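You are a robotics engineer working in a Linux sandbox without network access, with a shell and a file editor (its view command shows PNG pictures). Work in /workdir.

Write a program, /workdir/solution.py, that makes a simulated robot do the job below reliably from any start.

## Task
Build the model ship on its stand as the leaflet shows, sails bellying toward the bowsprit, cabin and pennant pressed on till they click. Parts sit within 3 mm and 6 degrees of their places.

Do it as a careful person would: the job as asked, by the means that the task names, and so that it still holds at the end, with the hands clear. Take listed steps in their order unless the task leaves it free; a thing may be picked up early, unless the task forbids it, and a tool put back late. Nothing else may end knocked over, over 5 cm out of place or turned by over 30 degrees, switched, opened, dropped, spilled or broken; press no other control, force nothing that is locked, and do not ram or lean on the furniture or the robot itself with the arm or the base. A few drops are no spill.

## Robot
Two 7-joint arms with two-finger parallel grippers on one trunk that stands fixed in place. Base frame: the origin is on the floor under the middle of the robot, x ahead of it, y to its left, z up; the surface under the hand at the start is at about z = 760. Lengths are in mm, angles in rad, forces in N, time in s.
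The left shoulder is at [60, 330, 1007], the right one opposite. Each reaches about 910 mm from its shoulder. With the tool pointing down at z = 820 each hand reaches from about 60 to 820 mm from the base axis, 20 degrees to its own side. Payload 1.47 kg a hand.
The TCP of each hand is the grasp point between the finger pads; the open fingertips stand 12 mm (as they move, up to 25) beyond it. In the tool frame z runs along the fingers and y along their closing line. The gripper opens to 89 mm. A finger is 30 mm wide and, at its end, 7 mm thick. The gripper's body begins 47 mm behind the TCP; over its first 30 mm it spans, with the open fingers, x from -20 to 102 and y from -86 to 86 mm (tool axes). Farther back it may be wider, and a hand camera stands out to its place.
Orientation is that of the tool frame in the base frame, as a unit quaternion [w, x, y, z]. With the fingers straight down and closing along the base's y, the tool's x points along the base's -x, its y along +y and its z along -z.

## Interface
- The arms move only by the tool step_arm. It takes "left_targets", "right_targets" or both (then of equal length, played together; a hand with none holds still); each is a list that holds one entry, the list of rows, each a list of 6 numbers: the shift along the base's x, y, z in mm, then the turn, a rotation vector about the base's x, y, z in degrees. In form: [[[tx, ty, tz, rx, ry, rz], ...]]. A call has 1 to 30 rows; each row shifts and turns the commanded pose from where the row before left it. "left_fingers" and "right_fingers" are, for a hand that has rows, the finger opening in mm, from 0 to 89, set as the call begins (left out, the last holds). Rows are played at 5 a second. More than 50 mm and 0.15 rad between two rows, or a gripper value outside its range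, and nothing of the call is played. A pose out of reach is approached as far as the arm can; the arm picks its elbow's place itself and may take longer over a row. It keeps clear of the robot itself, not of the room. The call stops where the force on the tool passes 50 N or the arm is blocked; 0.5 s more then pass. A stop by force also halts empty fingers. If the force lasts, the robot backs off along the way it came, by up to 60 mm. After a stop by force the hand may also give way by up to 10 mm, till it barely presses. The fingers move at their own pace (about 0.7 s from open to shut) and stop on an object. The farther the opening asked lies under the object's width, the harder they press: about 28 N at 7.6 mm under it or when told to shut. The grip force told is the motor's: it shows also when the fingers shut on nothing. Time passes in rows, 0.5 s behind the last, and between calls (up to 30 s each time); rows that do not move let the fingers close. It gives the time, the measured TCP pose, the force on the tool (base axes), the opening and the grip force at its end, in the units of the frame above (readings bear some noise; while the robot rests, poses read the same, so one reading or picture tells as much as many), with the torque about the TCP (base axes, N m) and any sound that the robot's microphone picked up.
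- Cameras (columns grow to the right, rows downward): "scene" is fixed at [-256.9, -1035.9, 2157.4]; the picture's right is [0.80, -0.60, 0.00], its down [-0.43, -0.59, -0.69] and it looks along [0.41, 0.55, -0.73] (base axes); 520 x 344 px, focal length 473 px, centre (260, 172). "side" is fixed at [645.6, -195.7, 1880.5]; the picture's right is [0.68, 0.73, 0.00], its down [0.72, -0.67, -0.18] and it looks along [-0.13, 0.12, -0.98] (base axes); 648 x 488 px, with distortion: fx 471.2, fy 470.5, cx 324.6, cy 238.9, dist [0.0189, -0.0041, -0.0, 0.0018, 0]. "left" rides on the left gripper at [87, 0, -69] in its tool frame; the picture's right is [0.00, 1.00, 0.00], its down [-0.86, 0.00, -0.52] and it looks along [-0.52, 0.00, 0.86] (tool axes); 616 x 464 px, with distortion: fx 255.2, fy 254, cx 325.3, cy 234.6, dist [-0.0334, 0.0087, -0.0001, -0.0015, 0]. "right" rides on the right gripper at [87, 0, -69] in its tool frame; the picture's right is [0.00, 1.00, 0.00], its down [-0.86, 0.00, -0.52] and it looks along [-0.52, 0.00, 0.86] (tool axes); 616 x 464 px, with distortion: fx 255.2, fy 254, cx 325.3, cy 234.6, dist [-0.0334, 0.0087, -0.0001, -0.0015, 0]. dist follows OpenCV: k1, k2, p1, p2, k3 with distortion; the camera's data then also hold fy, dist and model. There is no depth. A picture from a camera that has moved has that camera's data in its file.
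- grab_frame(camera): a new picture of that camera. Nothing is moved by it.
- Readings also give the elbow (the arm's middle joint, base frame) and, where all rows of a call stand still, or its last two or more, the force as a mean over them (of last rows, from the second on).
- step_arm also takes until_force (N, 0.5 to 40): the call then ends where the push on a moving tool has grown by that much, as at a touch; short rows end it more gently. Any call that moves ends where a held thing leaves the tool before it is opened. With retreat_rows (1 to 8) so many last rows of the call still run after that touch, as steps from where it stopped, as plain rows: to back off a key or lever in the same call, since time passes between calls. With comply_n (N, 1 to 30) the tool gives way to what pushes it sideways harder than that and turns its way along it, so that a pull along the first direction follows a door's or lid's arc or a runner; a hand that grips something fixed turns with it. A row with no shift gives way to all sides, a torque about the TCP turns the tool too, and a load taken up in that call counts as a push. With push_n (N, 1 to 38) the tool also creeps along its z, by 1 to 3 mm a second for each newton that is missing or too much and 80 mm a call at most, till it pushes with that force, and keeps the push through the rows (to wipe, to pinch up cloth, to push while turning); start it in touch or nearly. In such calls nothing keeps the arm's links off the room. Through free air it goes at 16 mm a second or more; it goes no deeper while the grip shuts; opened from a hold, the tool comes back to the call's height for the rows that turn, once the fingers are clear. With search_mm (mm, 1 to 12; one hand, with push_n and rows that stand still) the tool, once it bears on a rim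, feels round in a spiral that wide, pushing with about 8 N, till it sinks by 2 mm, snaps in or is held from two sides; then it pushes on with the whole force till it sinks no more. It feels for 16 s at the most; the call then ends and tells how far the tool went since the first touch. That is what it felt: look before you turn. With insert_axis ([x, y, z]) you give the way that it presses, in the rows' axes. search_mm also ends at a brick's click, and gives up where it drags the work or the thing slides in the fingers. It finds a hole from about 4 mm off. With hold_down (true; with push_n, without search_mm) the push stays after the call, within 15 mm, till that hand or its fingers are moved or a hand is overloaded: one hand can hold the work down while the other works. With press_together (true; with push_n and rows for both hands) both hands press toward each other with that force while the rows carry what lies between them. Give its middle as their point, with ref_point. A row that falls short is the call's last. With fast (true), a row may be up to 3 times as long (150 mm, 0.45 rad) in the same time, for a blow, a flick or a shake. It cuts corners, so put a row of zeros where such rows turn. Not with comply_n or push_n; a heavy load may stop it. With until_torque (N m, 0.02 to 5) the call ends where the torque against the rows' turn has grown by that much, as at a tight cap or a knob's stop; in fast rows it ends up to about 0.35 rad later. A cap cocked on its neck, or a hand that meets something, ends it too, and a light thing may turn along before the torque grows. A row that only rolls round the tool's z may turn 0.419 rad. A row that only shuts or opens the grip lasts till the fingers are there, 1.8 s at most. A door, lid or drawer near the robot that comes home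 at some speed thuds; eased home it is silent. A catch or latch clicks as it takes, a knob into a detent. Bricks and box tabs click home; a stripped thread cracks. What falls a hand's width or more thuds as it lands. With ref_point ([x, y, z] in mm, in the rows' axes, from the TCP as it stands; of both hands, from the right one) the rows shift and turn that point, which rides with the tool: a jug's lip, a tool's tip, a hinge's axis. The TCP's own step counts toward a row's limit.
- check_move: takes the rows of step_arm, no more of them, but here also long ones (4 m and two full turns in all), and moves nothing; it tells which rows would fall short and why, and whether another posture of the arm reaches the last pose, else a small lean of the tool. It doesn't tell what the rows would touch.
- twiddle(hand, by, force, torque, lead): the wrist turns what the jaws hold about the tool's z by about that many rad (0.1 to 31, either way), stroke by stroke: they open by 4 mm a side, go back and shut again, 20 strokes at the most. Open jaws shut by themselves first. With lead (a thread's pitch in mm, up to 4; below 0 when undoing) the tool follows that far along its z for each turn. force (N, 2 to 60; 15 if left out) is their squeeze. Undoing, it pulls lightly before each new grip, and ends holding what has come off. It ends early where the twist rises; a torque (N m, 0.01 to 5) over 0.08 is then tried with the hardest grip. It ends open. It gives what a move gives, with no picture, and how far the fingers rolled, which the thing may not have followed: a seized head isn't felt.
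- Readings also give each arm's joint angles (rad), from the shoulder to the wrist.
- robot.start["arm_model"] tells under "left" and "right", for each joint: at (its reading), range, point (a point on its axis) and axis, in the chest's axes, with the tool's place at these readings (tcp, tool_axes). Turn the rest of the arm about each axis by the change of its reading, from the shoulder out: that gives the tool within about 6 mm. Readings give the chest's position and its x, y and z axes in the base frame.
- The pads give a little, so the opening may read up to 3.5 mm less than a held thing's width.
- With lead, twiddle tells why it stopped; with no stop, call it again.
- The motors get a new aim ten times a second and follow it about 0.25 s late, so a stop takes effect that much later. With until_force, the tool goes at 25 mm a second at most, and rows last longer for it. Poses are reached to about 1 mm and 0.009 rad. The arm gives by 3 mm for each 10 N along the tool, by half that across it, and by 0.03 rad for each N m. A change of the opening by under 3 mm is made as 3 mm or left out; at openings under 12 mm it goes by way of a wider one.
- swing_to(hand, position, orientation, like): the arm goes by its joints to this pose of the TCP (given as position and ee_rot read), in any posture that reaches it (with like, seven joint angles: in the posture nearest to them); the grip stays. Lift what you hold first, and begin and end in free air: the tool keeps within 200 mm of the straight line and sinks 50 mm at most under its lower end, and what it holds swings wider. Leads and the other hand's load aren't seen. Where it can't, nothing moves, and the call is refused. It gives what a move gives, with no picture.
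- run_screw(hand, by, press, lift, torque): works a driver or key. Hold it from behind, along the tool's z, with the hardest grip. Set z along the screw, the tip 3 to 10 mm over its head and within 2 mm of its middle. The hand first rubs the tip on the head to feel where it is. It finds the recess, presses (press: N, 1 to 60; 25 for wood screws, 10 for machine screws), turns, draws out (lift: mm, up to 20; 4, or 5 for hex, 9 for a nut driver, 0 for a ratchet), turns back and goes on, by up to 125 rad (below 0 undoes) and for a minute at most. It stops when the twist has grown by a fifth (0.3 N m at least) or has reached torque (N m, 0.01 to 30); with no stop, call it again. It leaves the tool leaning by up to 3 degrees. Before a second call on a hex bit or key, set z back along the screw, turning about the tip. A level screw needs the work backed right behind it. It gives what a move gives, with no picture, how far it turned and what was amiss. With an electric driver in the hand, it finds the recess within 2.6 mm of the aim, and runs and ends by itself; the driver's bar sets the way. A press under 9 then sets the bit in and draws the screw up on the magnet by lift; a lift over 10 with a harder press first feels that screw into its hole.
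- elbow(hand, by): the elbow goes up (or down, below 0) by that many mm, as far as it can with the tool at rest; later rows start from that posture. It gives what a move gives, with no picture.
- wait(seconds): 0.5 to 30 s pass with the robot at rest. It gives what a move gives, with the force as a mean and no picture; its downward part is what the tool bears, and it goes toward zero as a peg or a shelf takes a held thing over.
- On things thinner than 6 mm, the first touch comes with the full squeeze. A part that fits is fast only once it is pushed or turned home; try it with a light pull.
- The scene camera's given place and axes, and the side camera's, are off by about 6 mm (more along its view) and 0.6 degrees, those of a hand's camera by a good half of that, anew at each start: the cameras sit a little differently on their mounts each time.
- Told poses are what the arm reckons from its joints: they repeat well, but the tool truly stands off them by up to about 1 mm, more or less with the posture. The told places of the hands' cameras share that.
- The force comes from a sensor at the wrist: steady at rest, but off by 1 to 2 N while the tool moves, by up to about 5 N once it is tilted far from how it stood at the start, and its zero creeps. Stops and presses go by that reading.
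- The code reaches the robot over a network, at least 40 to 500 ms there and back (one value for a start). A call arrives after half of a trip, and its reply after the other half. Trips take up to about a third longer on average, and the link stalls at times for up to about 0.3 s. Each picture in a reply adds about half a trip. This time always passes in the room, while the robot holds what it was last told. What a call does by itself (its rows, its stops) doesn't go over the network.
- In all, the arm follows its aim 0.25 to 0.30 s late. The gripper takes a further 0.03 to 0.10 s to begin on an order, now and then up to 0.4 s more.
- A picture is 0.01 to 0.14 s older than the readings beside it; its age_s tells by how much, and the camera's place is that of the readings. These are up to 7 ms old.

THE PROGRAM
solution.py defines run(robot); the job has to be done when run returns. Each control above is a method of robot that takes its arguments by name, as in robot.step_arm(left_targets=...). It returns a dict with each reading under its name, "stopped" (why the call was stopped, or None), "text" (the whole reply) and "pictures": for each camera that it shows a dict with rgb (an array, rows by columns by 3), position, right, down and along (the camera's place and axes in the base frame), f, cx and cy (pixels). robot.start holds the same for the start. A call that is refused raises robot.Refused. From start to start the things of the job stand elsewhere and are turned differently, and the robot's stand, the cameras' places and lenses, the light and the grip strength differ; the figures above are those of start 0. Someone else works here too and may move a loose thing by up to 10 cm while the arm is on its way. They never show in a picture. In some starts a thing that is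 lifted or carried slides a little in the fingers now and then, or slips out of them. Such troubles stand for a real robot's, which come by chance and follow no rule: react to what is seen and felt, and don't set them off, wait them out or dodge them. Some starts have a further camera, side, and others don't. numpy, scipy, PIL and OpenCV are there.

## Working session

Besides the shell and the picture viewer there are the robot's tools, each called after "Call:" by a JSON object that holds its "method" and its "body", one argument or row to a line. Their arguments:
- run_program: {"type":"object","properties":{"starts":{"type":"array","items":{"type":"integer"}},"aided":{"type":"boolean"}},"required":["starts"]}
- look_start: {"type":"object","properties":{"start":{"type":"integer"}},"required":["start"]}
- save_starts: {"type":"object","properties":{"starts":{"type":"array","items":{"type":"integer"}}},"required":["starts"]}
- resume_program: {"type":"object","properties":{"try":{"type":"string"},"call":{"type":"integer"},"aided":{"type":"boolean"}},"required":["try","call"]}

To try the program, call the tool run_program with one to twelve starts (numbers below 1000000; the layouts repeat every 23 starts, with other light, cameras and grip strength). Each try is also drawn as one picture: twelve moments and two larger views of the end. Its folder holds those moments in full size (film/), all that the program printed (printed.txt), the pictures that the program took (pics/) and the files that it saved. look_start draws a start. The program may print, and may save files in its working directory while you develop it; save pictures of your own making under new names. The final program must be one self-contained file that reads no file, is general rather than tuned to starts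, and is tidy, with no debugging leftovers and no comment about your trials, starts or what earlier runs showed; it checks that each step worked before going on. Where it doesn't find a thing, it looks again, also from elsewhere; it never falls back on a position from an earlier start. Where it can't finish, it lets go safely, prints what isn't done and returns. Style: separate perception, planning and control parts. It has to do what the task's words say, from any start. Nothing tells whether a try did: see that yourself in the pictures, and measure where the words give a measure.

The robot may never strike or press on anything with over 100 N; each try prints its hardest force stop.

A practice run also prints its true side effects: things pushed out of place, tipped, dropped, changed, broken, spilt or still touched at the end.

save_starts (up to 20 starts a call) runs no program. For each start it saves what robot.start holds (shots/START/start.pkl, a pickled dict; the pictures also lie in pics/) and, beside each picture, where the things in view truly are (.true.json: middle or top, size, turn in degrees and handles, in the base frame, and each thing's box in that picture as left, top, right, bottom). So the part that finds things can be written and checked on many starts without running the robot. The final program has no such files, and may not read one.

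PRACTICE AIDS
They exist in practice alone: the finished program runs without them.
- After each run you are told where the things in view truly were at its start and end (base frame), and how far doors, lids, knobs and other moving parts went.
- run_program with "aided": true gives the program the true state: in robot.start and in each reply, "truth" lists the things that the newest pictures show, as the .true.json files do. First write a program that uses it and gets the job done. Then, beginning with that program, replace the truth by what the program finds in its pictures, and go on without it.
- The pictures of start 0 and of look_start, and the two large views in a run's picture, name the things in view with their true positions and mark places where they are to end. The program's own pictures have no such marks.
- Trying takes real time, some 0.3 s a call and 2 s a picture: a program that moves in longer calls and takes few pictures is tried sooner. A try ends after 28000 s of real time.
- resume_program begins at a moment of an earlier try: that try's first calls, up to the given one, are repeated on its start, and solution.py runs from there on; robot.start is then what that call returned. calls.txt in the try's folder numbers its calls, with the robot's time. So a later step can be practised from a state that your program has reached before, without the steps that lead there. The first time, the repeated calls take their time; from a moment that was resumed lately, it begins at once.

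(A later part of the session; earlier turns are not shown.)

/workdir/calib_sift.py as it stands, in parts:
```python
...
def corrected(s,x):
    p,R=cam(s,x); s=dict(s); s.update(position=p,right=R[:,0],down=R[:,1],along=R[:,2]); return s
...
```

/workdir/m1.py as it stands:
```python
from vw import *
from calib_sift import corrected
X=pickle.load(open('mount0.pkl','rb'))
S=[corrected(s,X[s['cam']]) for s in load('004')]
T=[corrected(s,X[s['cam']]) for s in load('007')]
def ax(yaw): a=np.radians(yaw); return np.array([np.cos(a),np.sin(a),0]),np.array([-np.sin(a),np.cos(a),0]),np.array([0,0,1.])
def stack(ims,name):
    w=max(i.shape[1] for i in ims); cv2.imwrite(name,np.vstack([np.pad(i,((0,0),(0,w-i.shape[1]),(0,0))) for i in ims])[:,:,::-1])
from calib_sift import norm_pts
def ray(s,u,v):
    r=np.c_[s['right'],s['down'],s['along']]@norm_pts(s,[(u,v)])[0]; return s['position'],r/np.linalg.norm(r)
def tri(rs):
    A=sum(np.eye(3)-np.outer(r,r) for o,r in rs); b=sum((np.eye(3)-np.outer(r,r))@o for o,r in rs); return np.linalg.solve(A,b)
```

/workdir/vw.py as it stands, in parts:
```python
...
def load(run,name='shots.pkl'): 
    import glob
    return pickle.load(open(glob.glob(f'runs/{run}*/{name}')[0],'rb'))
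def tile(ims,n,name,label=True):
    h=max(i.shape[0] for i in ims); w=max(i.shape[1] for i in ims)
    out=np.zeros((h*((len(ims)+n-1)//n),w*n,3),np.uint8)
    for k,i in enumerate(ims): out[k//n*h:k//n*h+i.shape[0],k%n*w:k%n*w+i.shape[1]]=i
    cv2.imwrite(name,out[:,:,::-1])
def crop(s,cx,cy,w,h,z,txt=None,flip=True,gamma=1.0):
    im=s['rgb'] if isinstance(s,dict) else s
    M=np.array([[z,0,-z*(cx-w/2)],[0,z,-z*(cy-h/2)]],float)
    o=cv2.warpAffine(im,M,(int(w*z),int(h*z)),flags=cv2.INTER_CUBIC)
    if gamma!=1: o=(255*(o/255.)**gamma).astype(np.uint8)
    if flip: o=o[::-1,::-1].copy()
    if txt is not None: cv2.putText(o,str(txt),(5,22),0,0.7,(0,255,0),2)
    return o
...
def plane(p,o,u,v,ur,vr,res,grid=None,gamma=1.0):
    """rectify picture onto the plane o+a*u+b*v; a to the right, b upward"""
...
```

View /workdir/v/a.png

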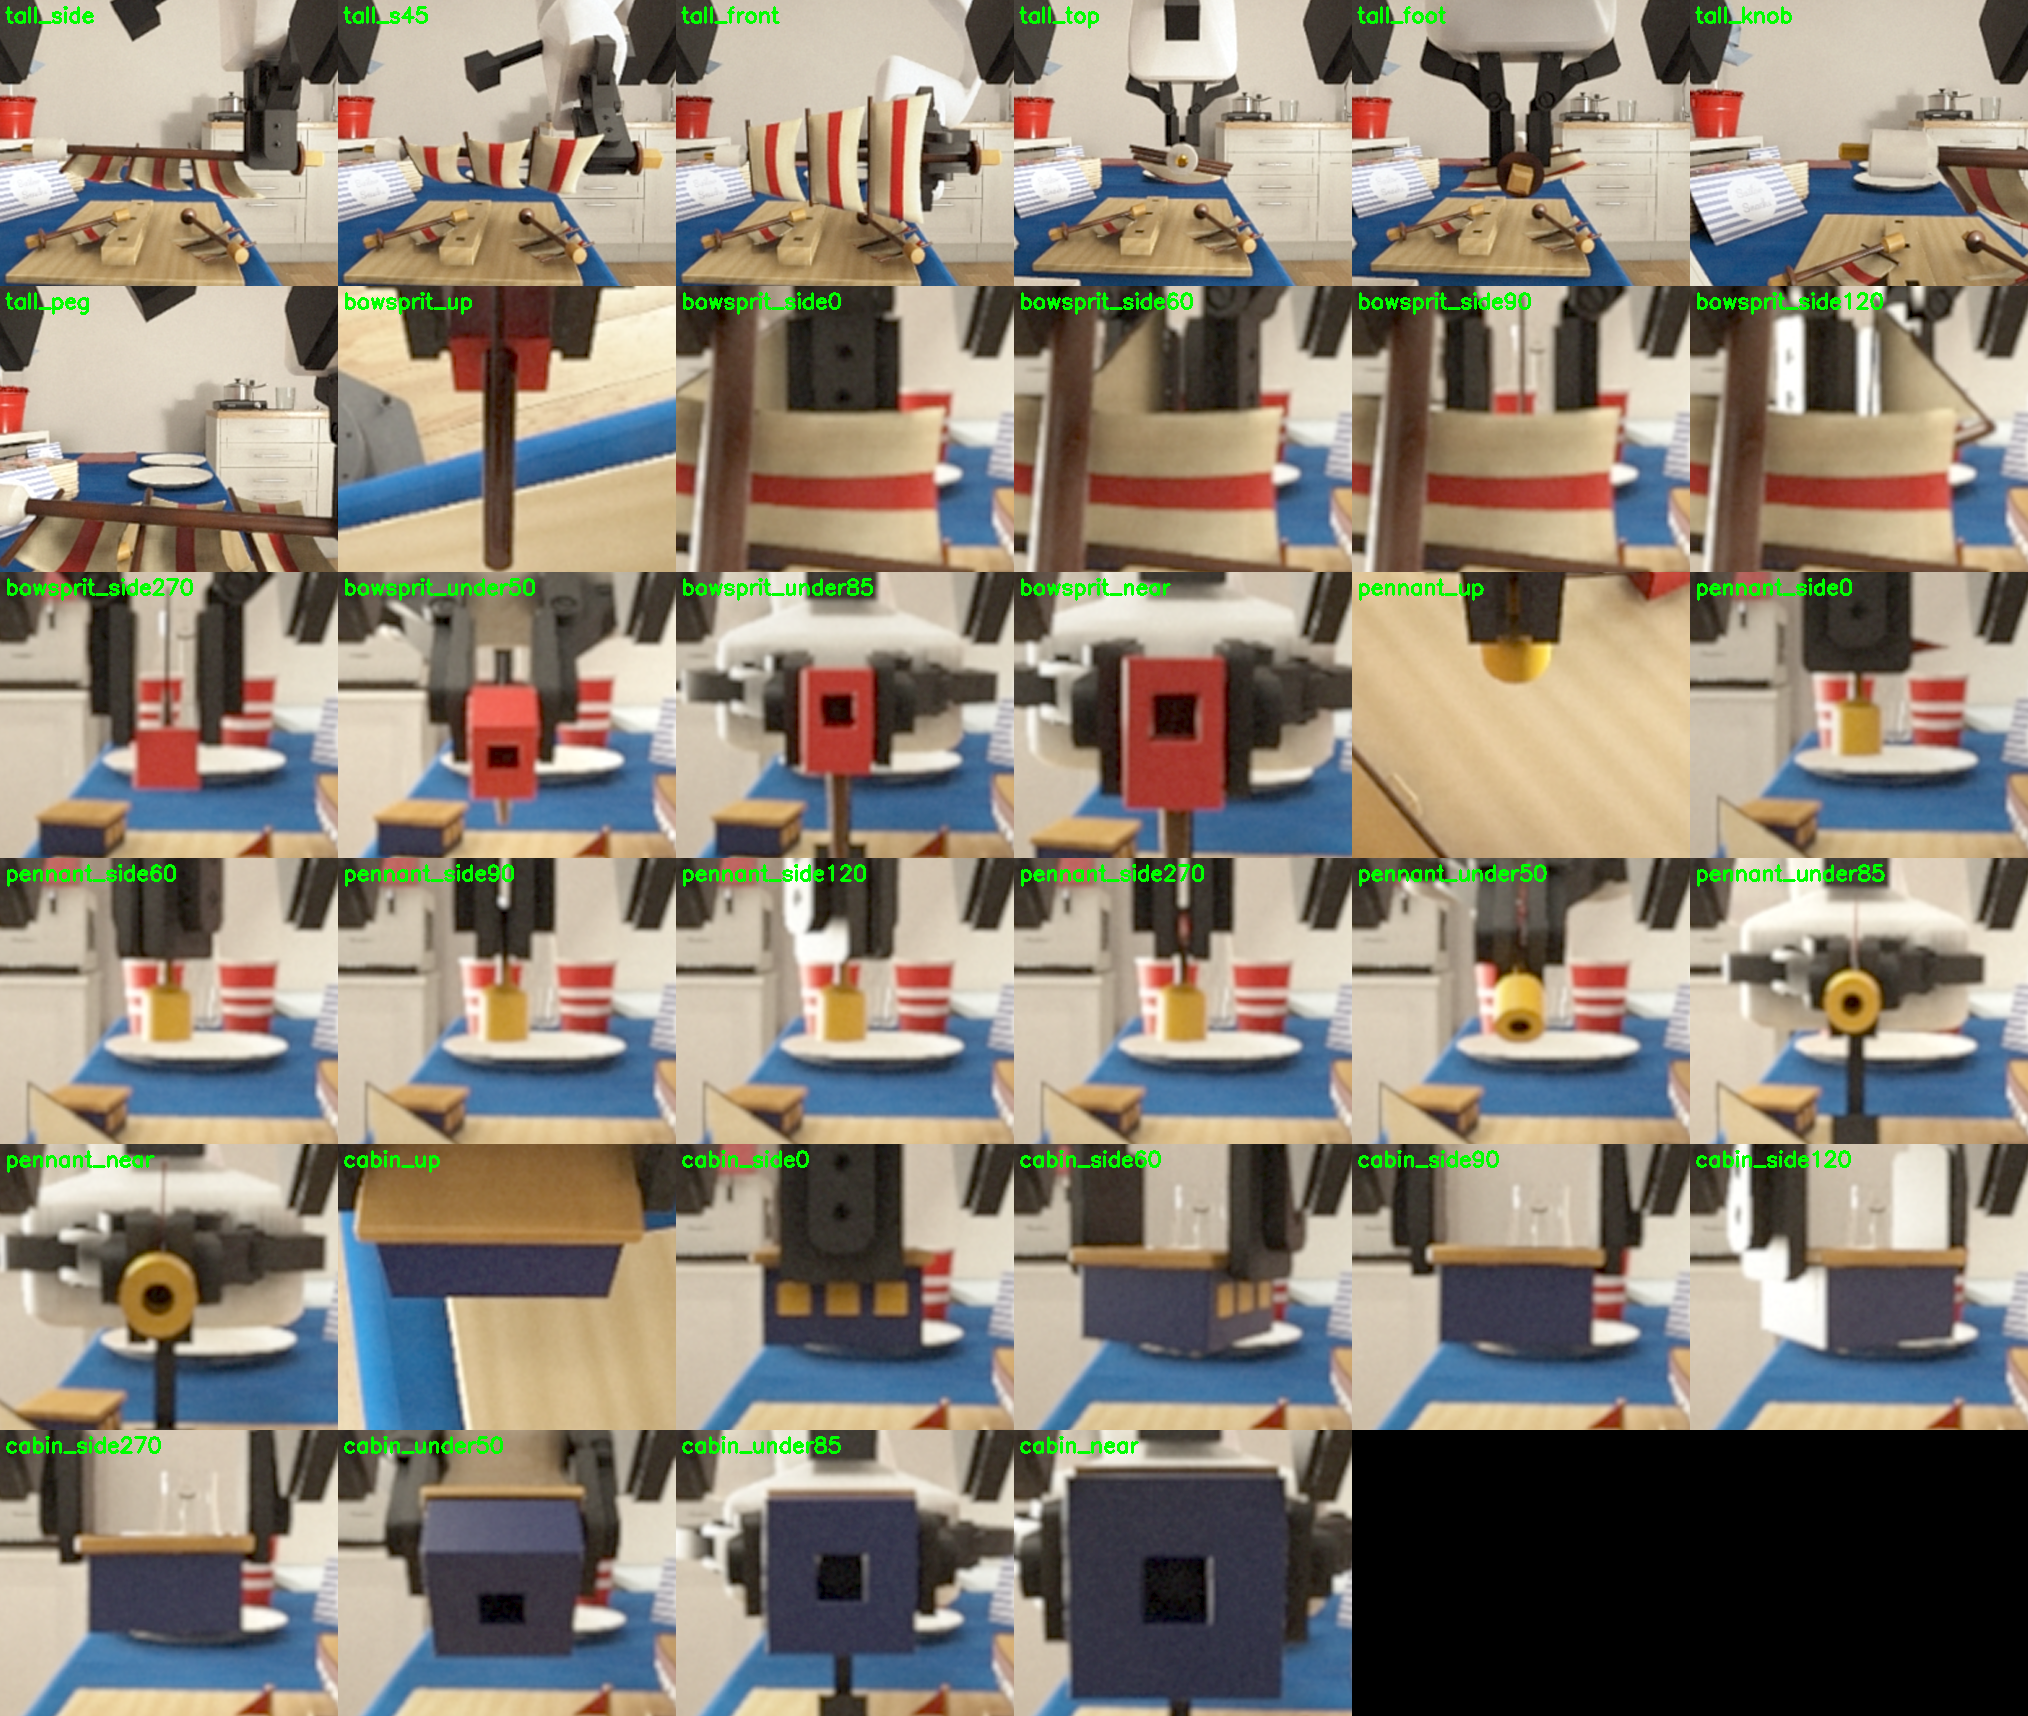

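```bash
cd /workdir; sed -n 24,29p runs/009_start0/printed.txt | cut -c1-150; sed -n 44,49p runs/009_start0/printed.txt | cut -c1-190;  python3 -c "
from vw import *
S=load('009')
ims=[crop(S[i],308,232,616,464,1,S[i]['tag'],gamma=0.6) for i in (11,2,19)]
tile(ims,3,'v/a.png')
"
```

```text
swing right [ 610.5 -483.3  921.4] err [-0.5 -0.5  0.3] None want [ 0.19  0.4  -0.54  1.72  0.25  1.06  2.7 ] got [0.19, 0.403, -0.545, 1.717, 0.244, 
move right [ 610.5 -483.3  812.4] err [0.4 0.6 0.2] [-0.  -0.1 -0.1] None F [0.0, -0.3, 0.4] w 7.6 J [0.152, 0.56, -0.482, 1.82, 0.356, 0.815, 2.625] 
grip right 45 45.2 0.1 [0.1, -1.8, 1.5] None
move right [ 610.5 -483.3  921.4] err [-0.4  0.8 -1.8] [ 0.2  0.1 -0.4] None F [0.2, 0.4, -0.3] w 45.2 J [0.195, 0.408, -0.55, 1.716, 0.253, 1.061, 2.
swing right [ 450 -200  950] err [-0.8  0.  -0.1] None want [ 0.25 -0.17  0.06  2.28  0.01  1.04  1.88] got [0.255, -0.176, 0.065, 2.281, 0.012, 1.037
swing left [437.  225.7 900. ] err [ 0.6 -0.2 -0.4] None want [ 0.2  -0.17  0.06  2.43  0.01  0.88 -0.04] got [0.175, -0.169, 0.094, 2.428, 0.021, 0.8
swing left [437.  225.7 900. ] err [0.1 0.2 0.6] None want [ 0.2  -0.17  0.06  2.43  0.01  0.88 -0.04] got [0.197, -0.175, 0.072, 2.431, 0.01, 0.883, -0.038] t 92.6
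move left [437.  225.7 804.5] err [0.7 0.2 2.3] [-0.5 -0.2  0.4] None F [-1.0, 0.3, 6.4] w 18.1 J [0.192, 0.035, 0.075, 2.529, 0.01, 0.572, -0.031] [] t 94.2
grip left 36 35.9 0.1 [0.0, 0.1, -0.2] None
move left [437.  225.7 900. ] err [-1.3 -0.2 -2.5] [ 0.1  0.2 -0.1] None F [-0.1, 0.0, -0.7] w 35.9 J [0.192, -0.169, 0.079, 2.435, 0.016, 0.881, -0.038] [] t 97.1
swing left [547.4 254.4 900. ] err [0.2 0.3 0.3] None want [ 0.12  0.15  0.03  2.06 -0.01  0.93  0.94] got [0.12, 0.15, 0.033, 2.058, -0.003, 0.932, 0.944] t 99.0
grip left 30 30.0 0.1 [-0.1, -0.4, -0.2] None
```

View /workdir/v/a.png

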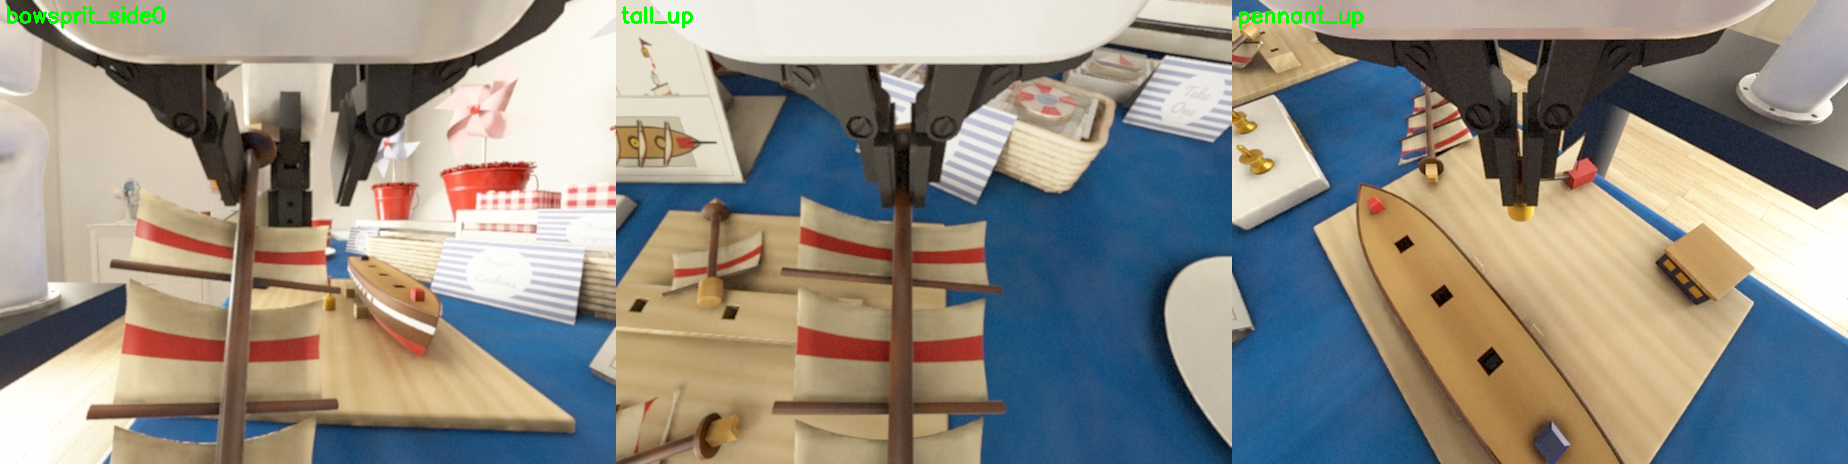

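```bash
cd /workdir
python3 -c "
from m1 import *
import json
U=[corrected(s,X[s['cam']]) for s in load('009')]
def pic(n):
    d={k:(np.array(v) if isinstance(v,list) else v) for k,v in json.load(open(f'runs/008_start0/pics/{n}.json')).items()}; d['rgb']=cv2.imread(f'runs/008_start0/pics/{n}.png')[:,:,::-1].copy(); return corrected(d,X['left'])
ims=[]
p,R=U[3]['right_pose']; o=p+R[:,2]*18-R[:,0]*21; ims.append(plane(U[3],o,R[:,0],-R[:,2],(-25,205),(-30,15),0.14,10,0.7))
p,R=U[5]['right_pose']; o=p+R[:,2]*(18+12)-R[:,0]*21; ims.append(plane(U[5],o,R[:,0],R[:,1],(-25,205),(-48,48),0.14,10,0.7))
C=np.array([520,-120,900.]);ex,ey,ez=np.eye(3)
ims.append(plane(pic('014_left'),C-ex*(165/2-35+21),ex,ez,(-25,205),(-30,15),0.14,10,0.7))
ims.append(plane(pic('056_left'),C-ex*(130/2-35+21),ex,ez,(-25,205),(-30,15),0.14,10,0.7))
stack(ims,'v/a.png')
ims=[]
for i,sg in((6,190),(7,0)):
  p,R=U[i]['right_pose']; ims.append(plane(U[i],p+R[:,2]*18+R[:,0]*((150 if sg else -16)-21),R[:,1],-R[:,2],(-45,45),(-30,20),0.11,10,0.6))
a=np.hstack(ims)
ims=[plane(pic('021_left'),C+ey*12-ex*(165/2-35+21),ex,ez,(0,150),(-45,45),0.17,10,0.7),plane(pic('063_left'),C+ey*12-ex*(130/2-35+21),ex,ez,(-5,120),(-45,45),0.17,10,0.7)]
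p,R=U[8]['right_pose']; o=p+R[:,2]*18-R[:,0]*21
stack([a,np.hstack(ims),plane(U[8],o,R[:,0],-R[:,2],(130,205),(-22,15),0.09,5,0.8)],'v/b.png')
"
```

```text
(no output)
```

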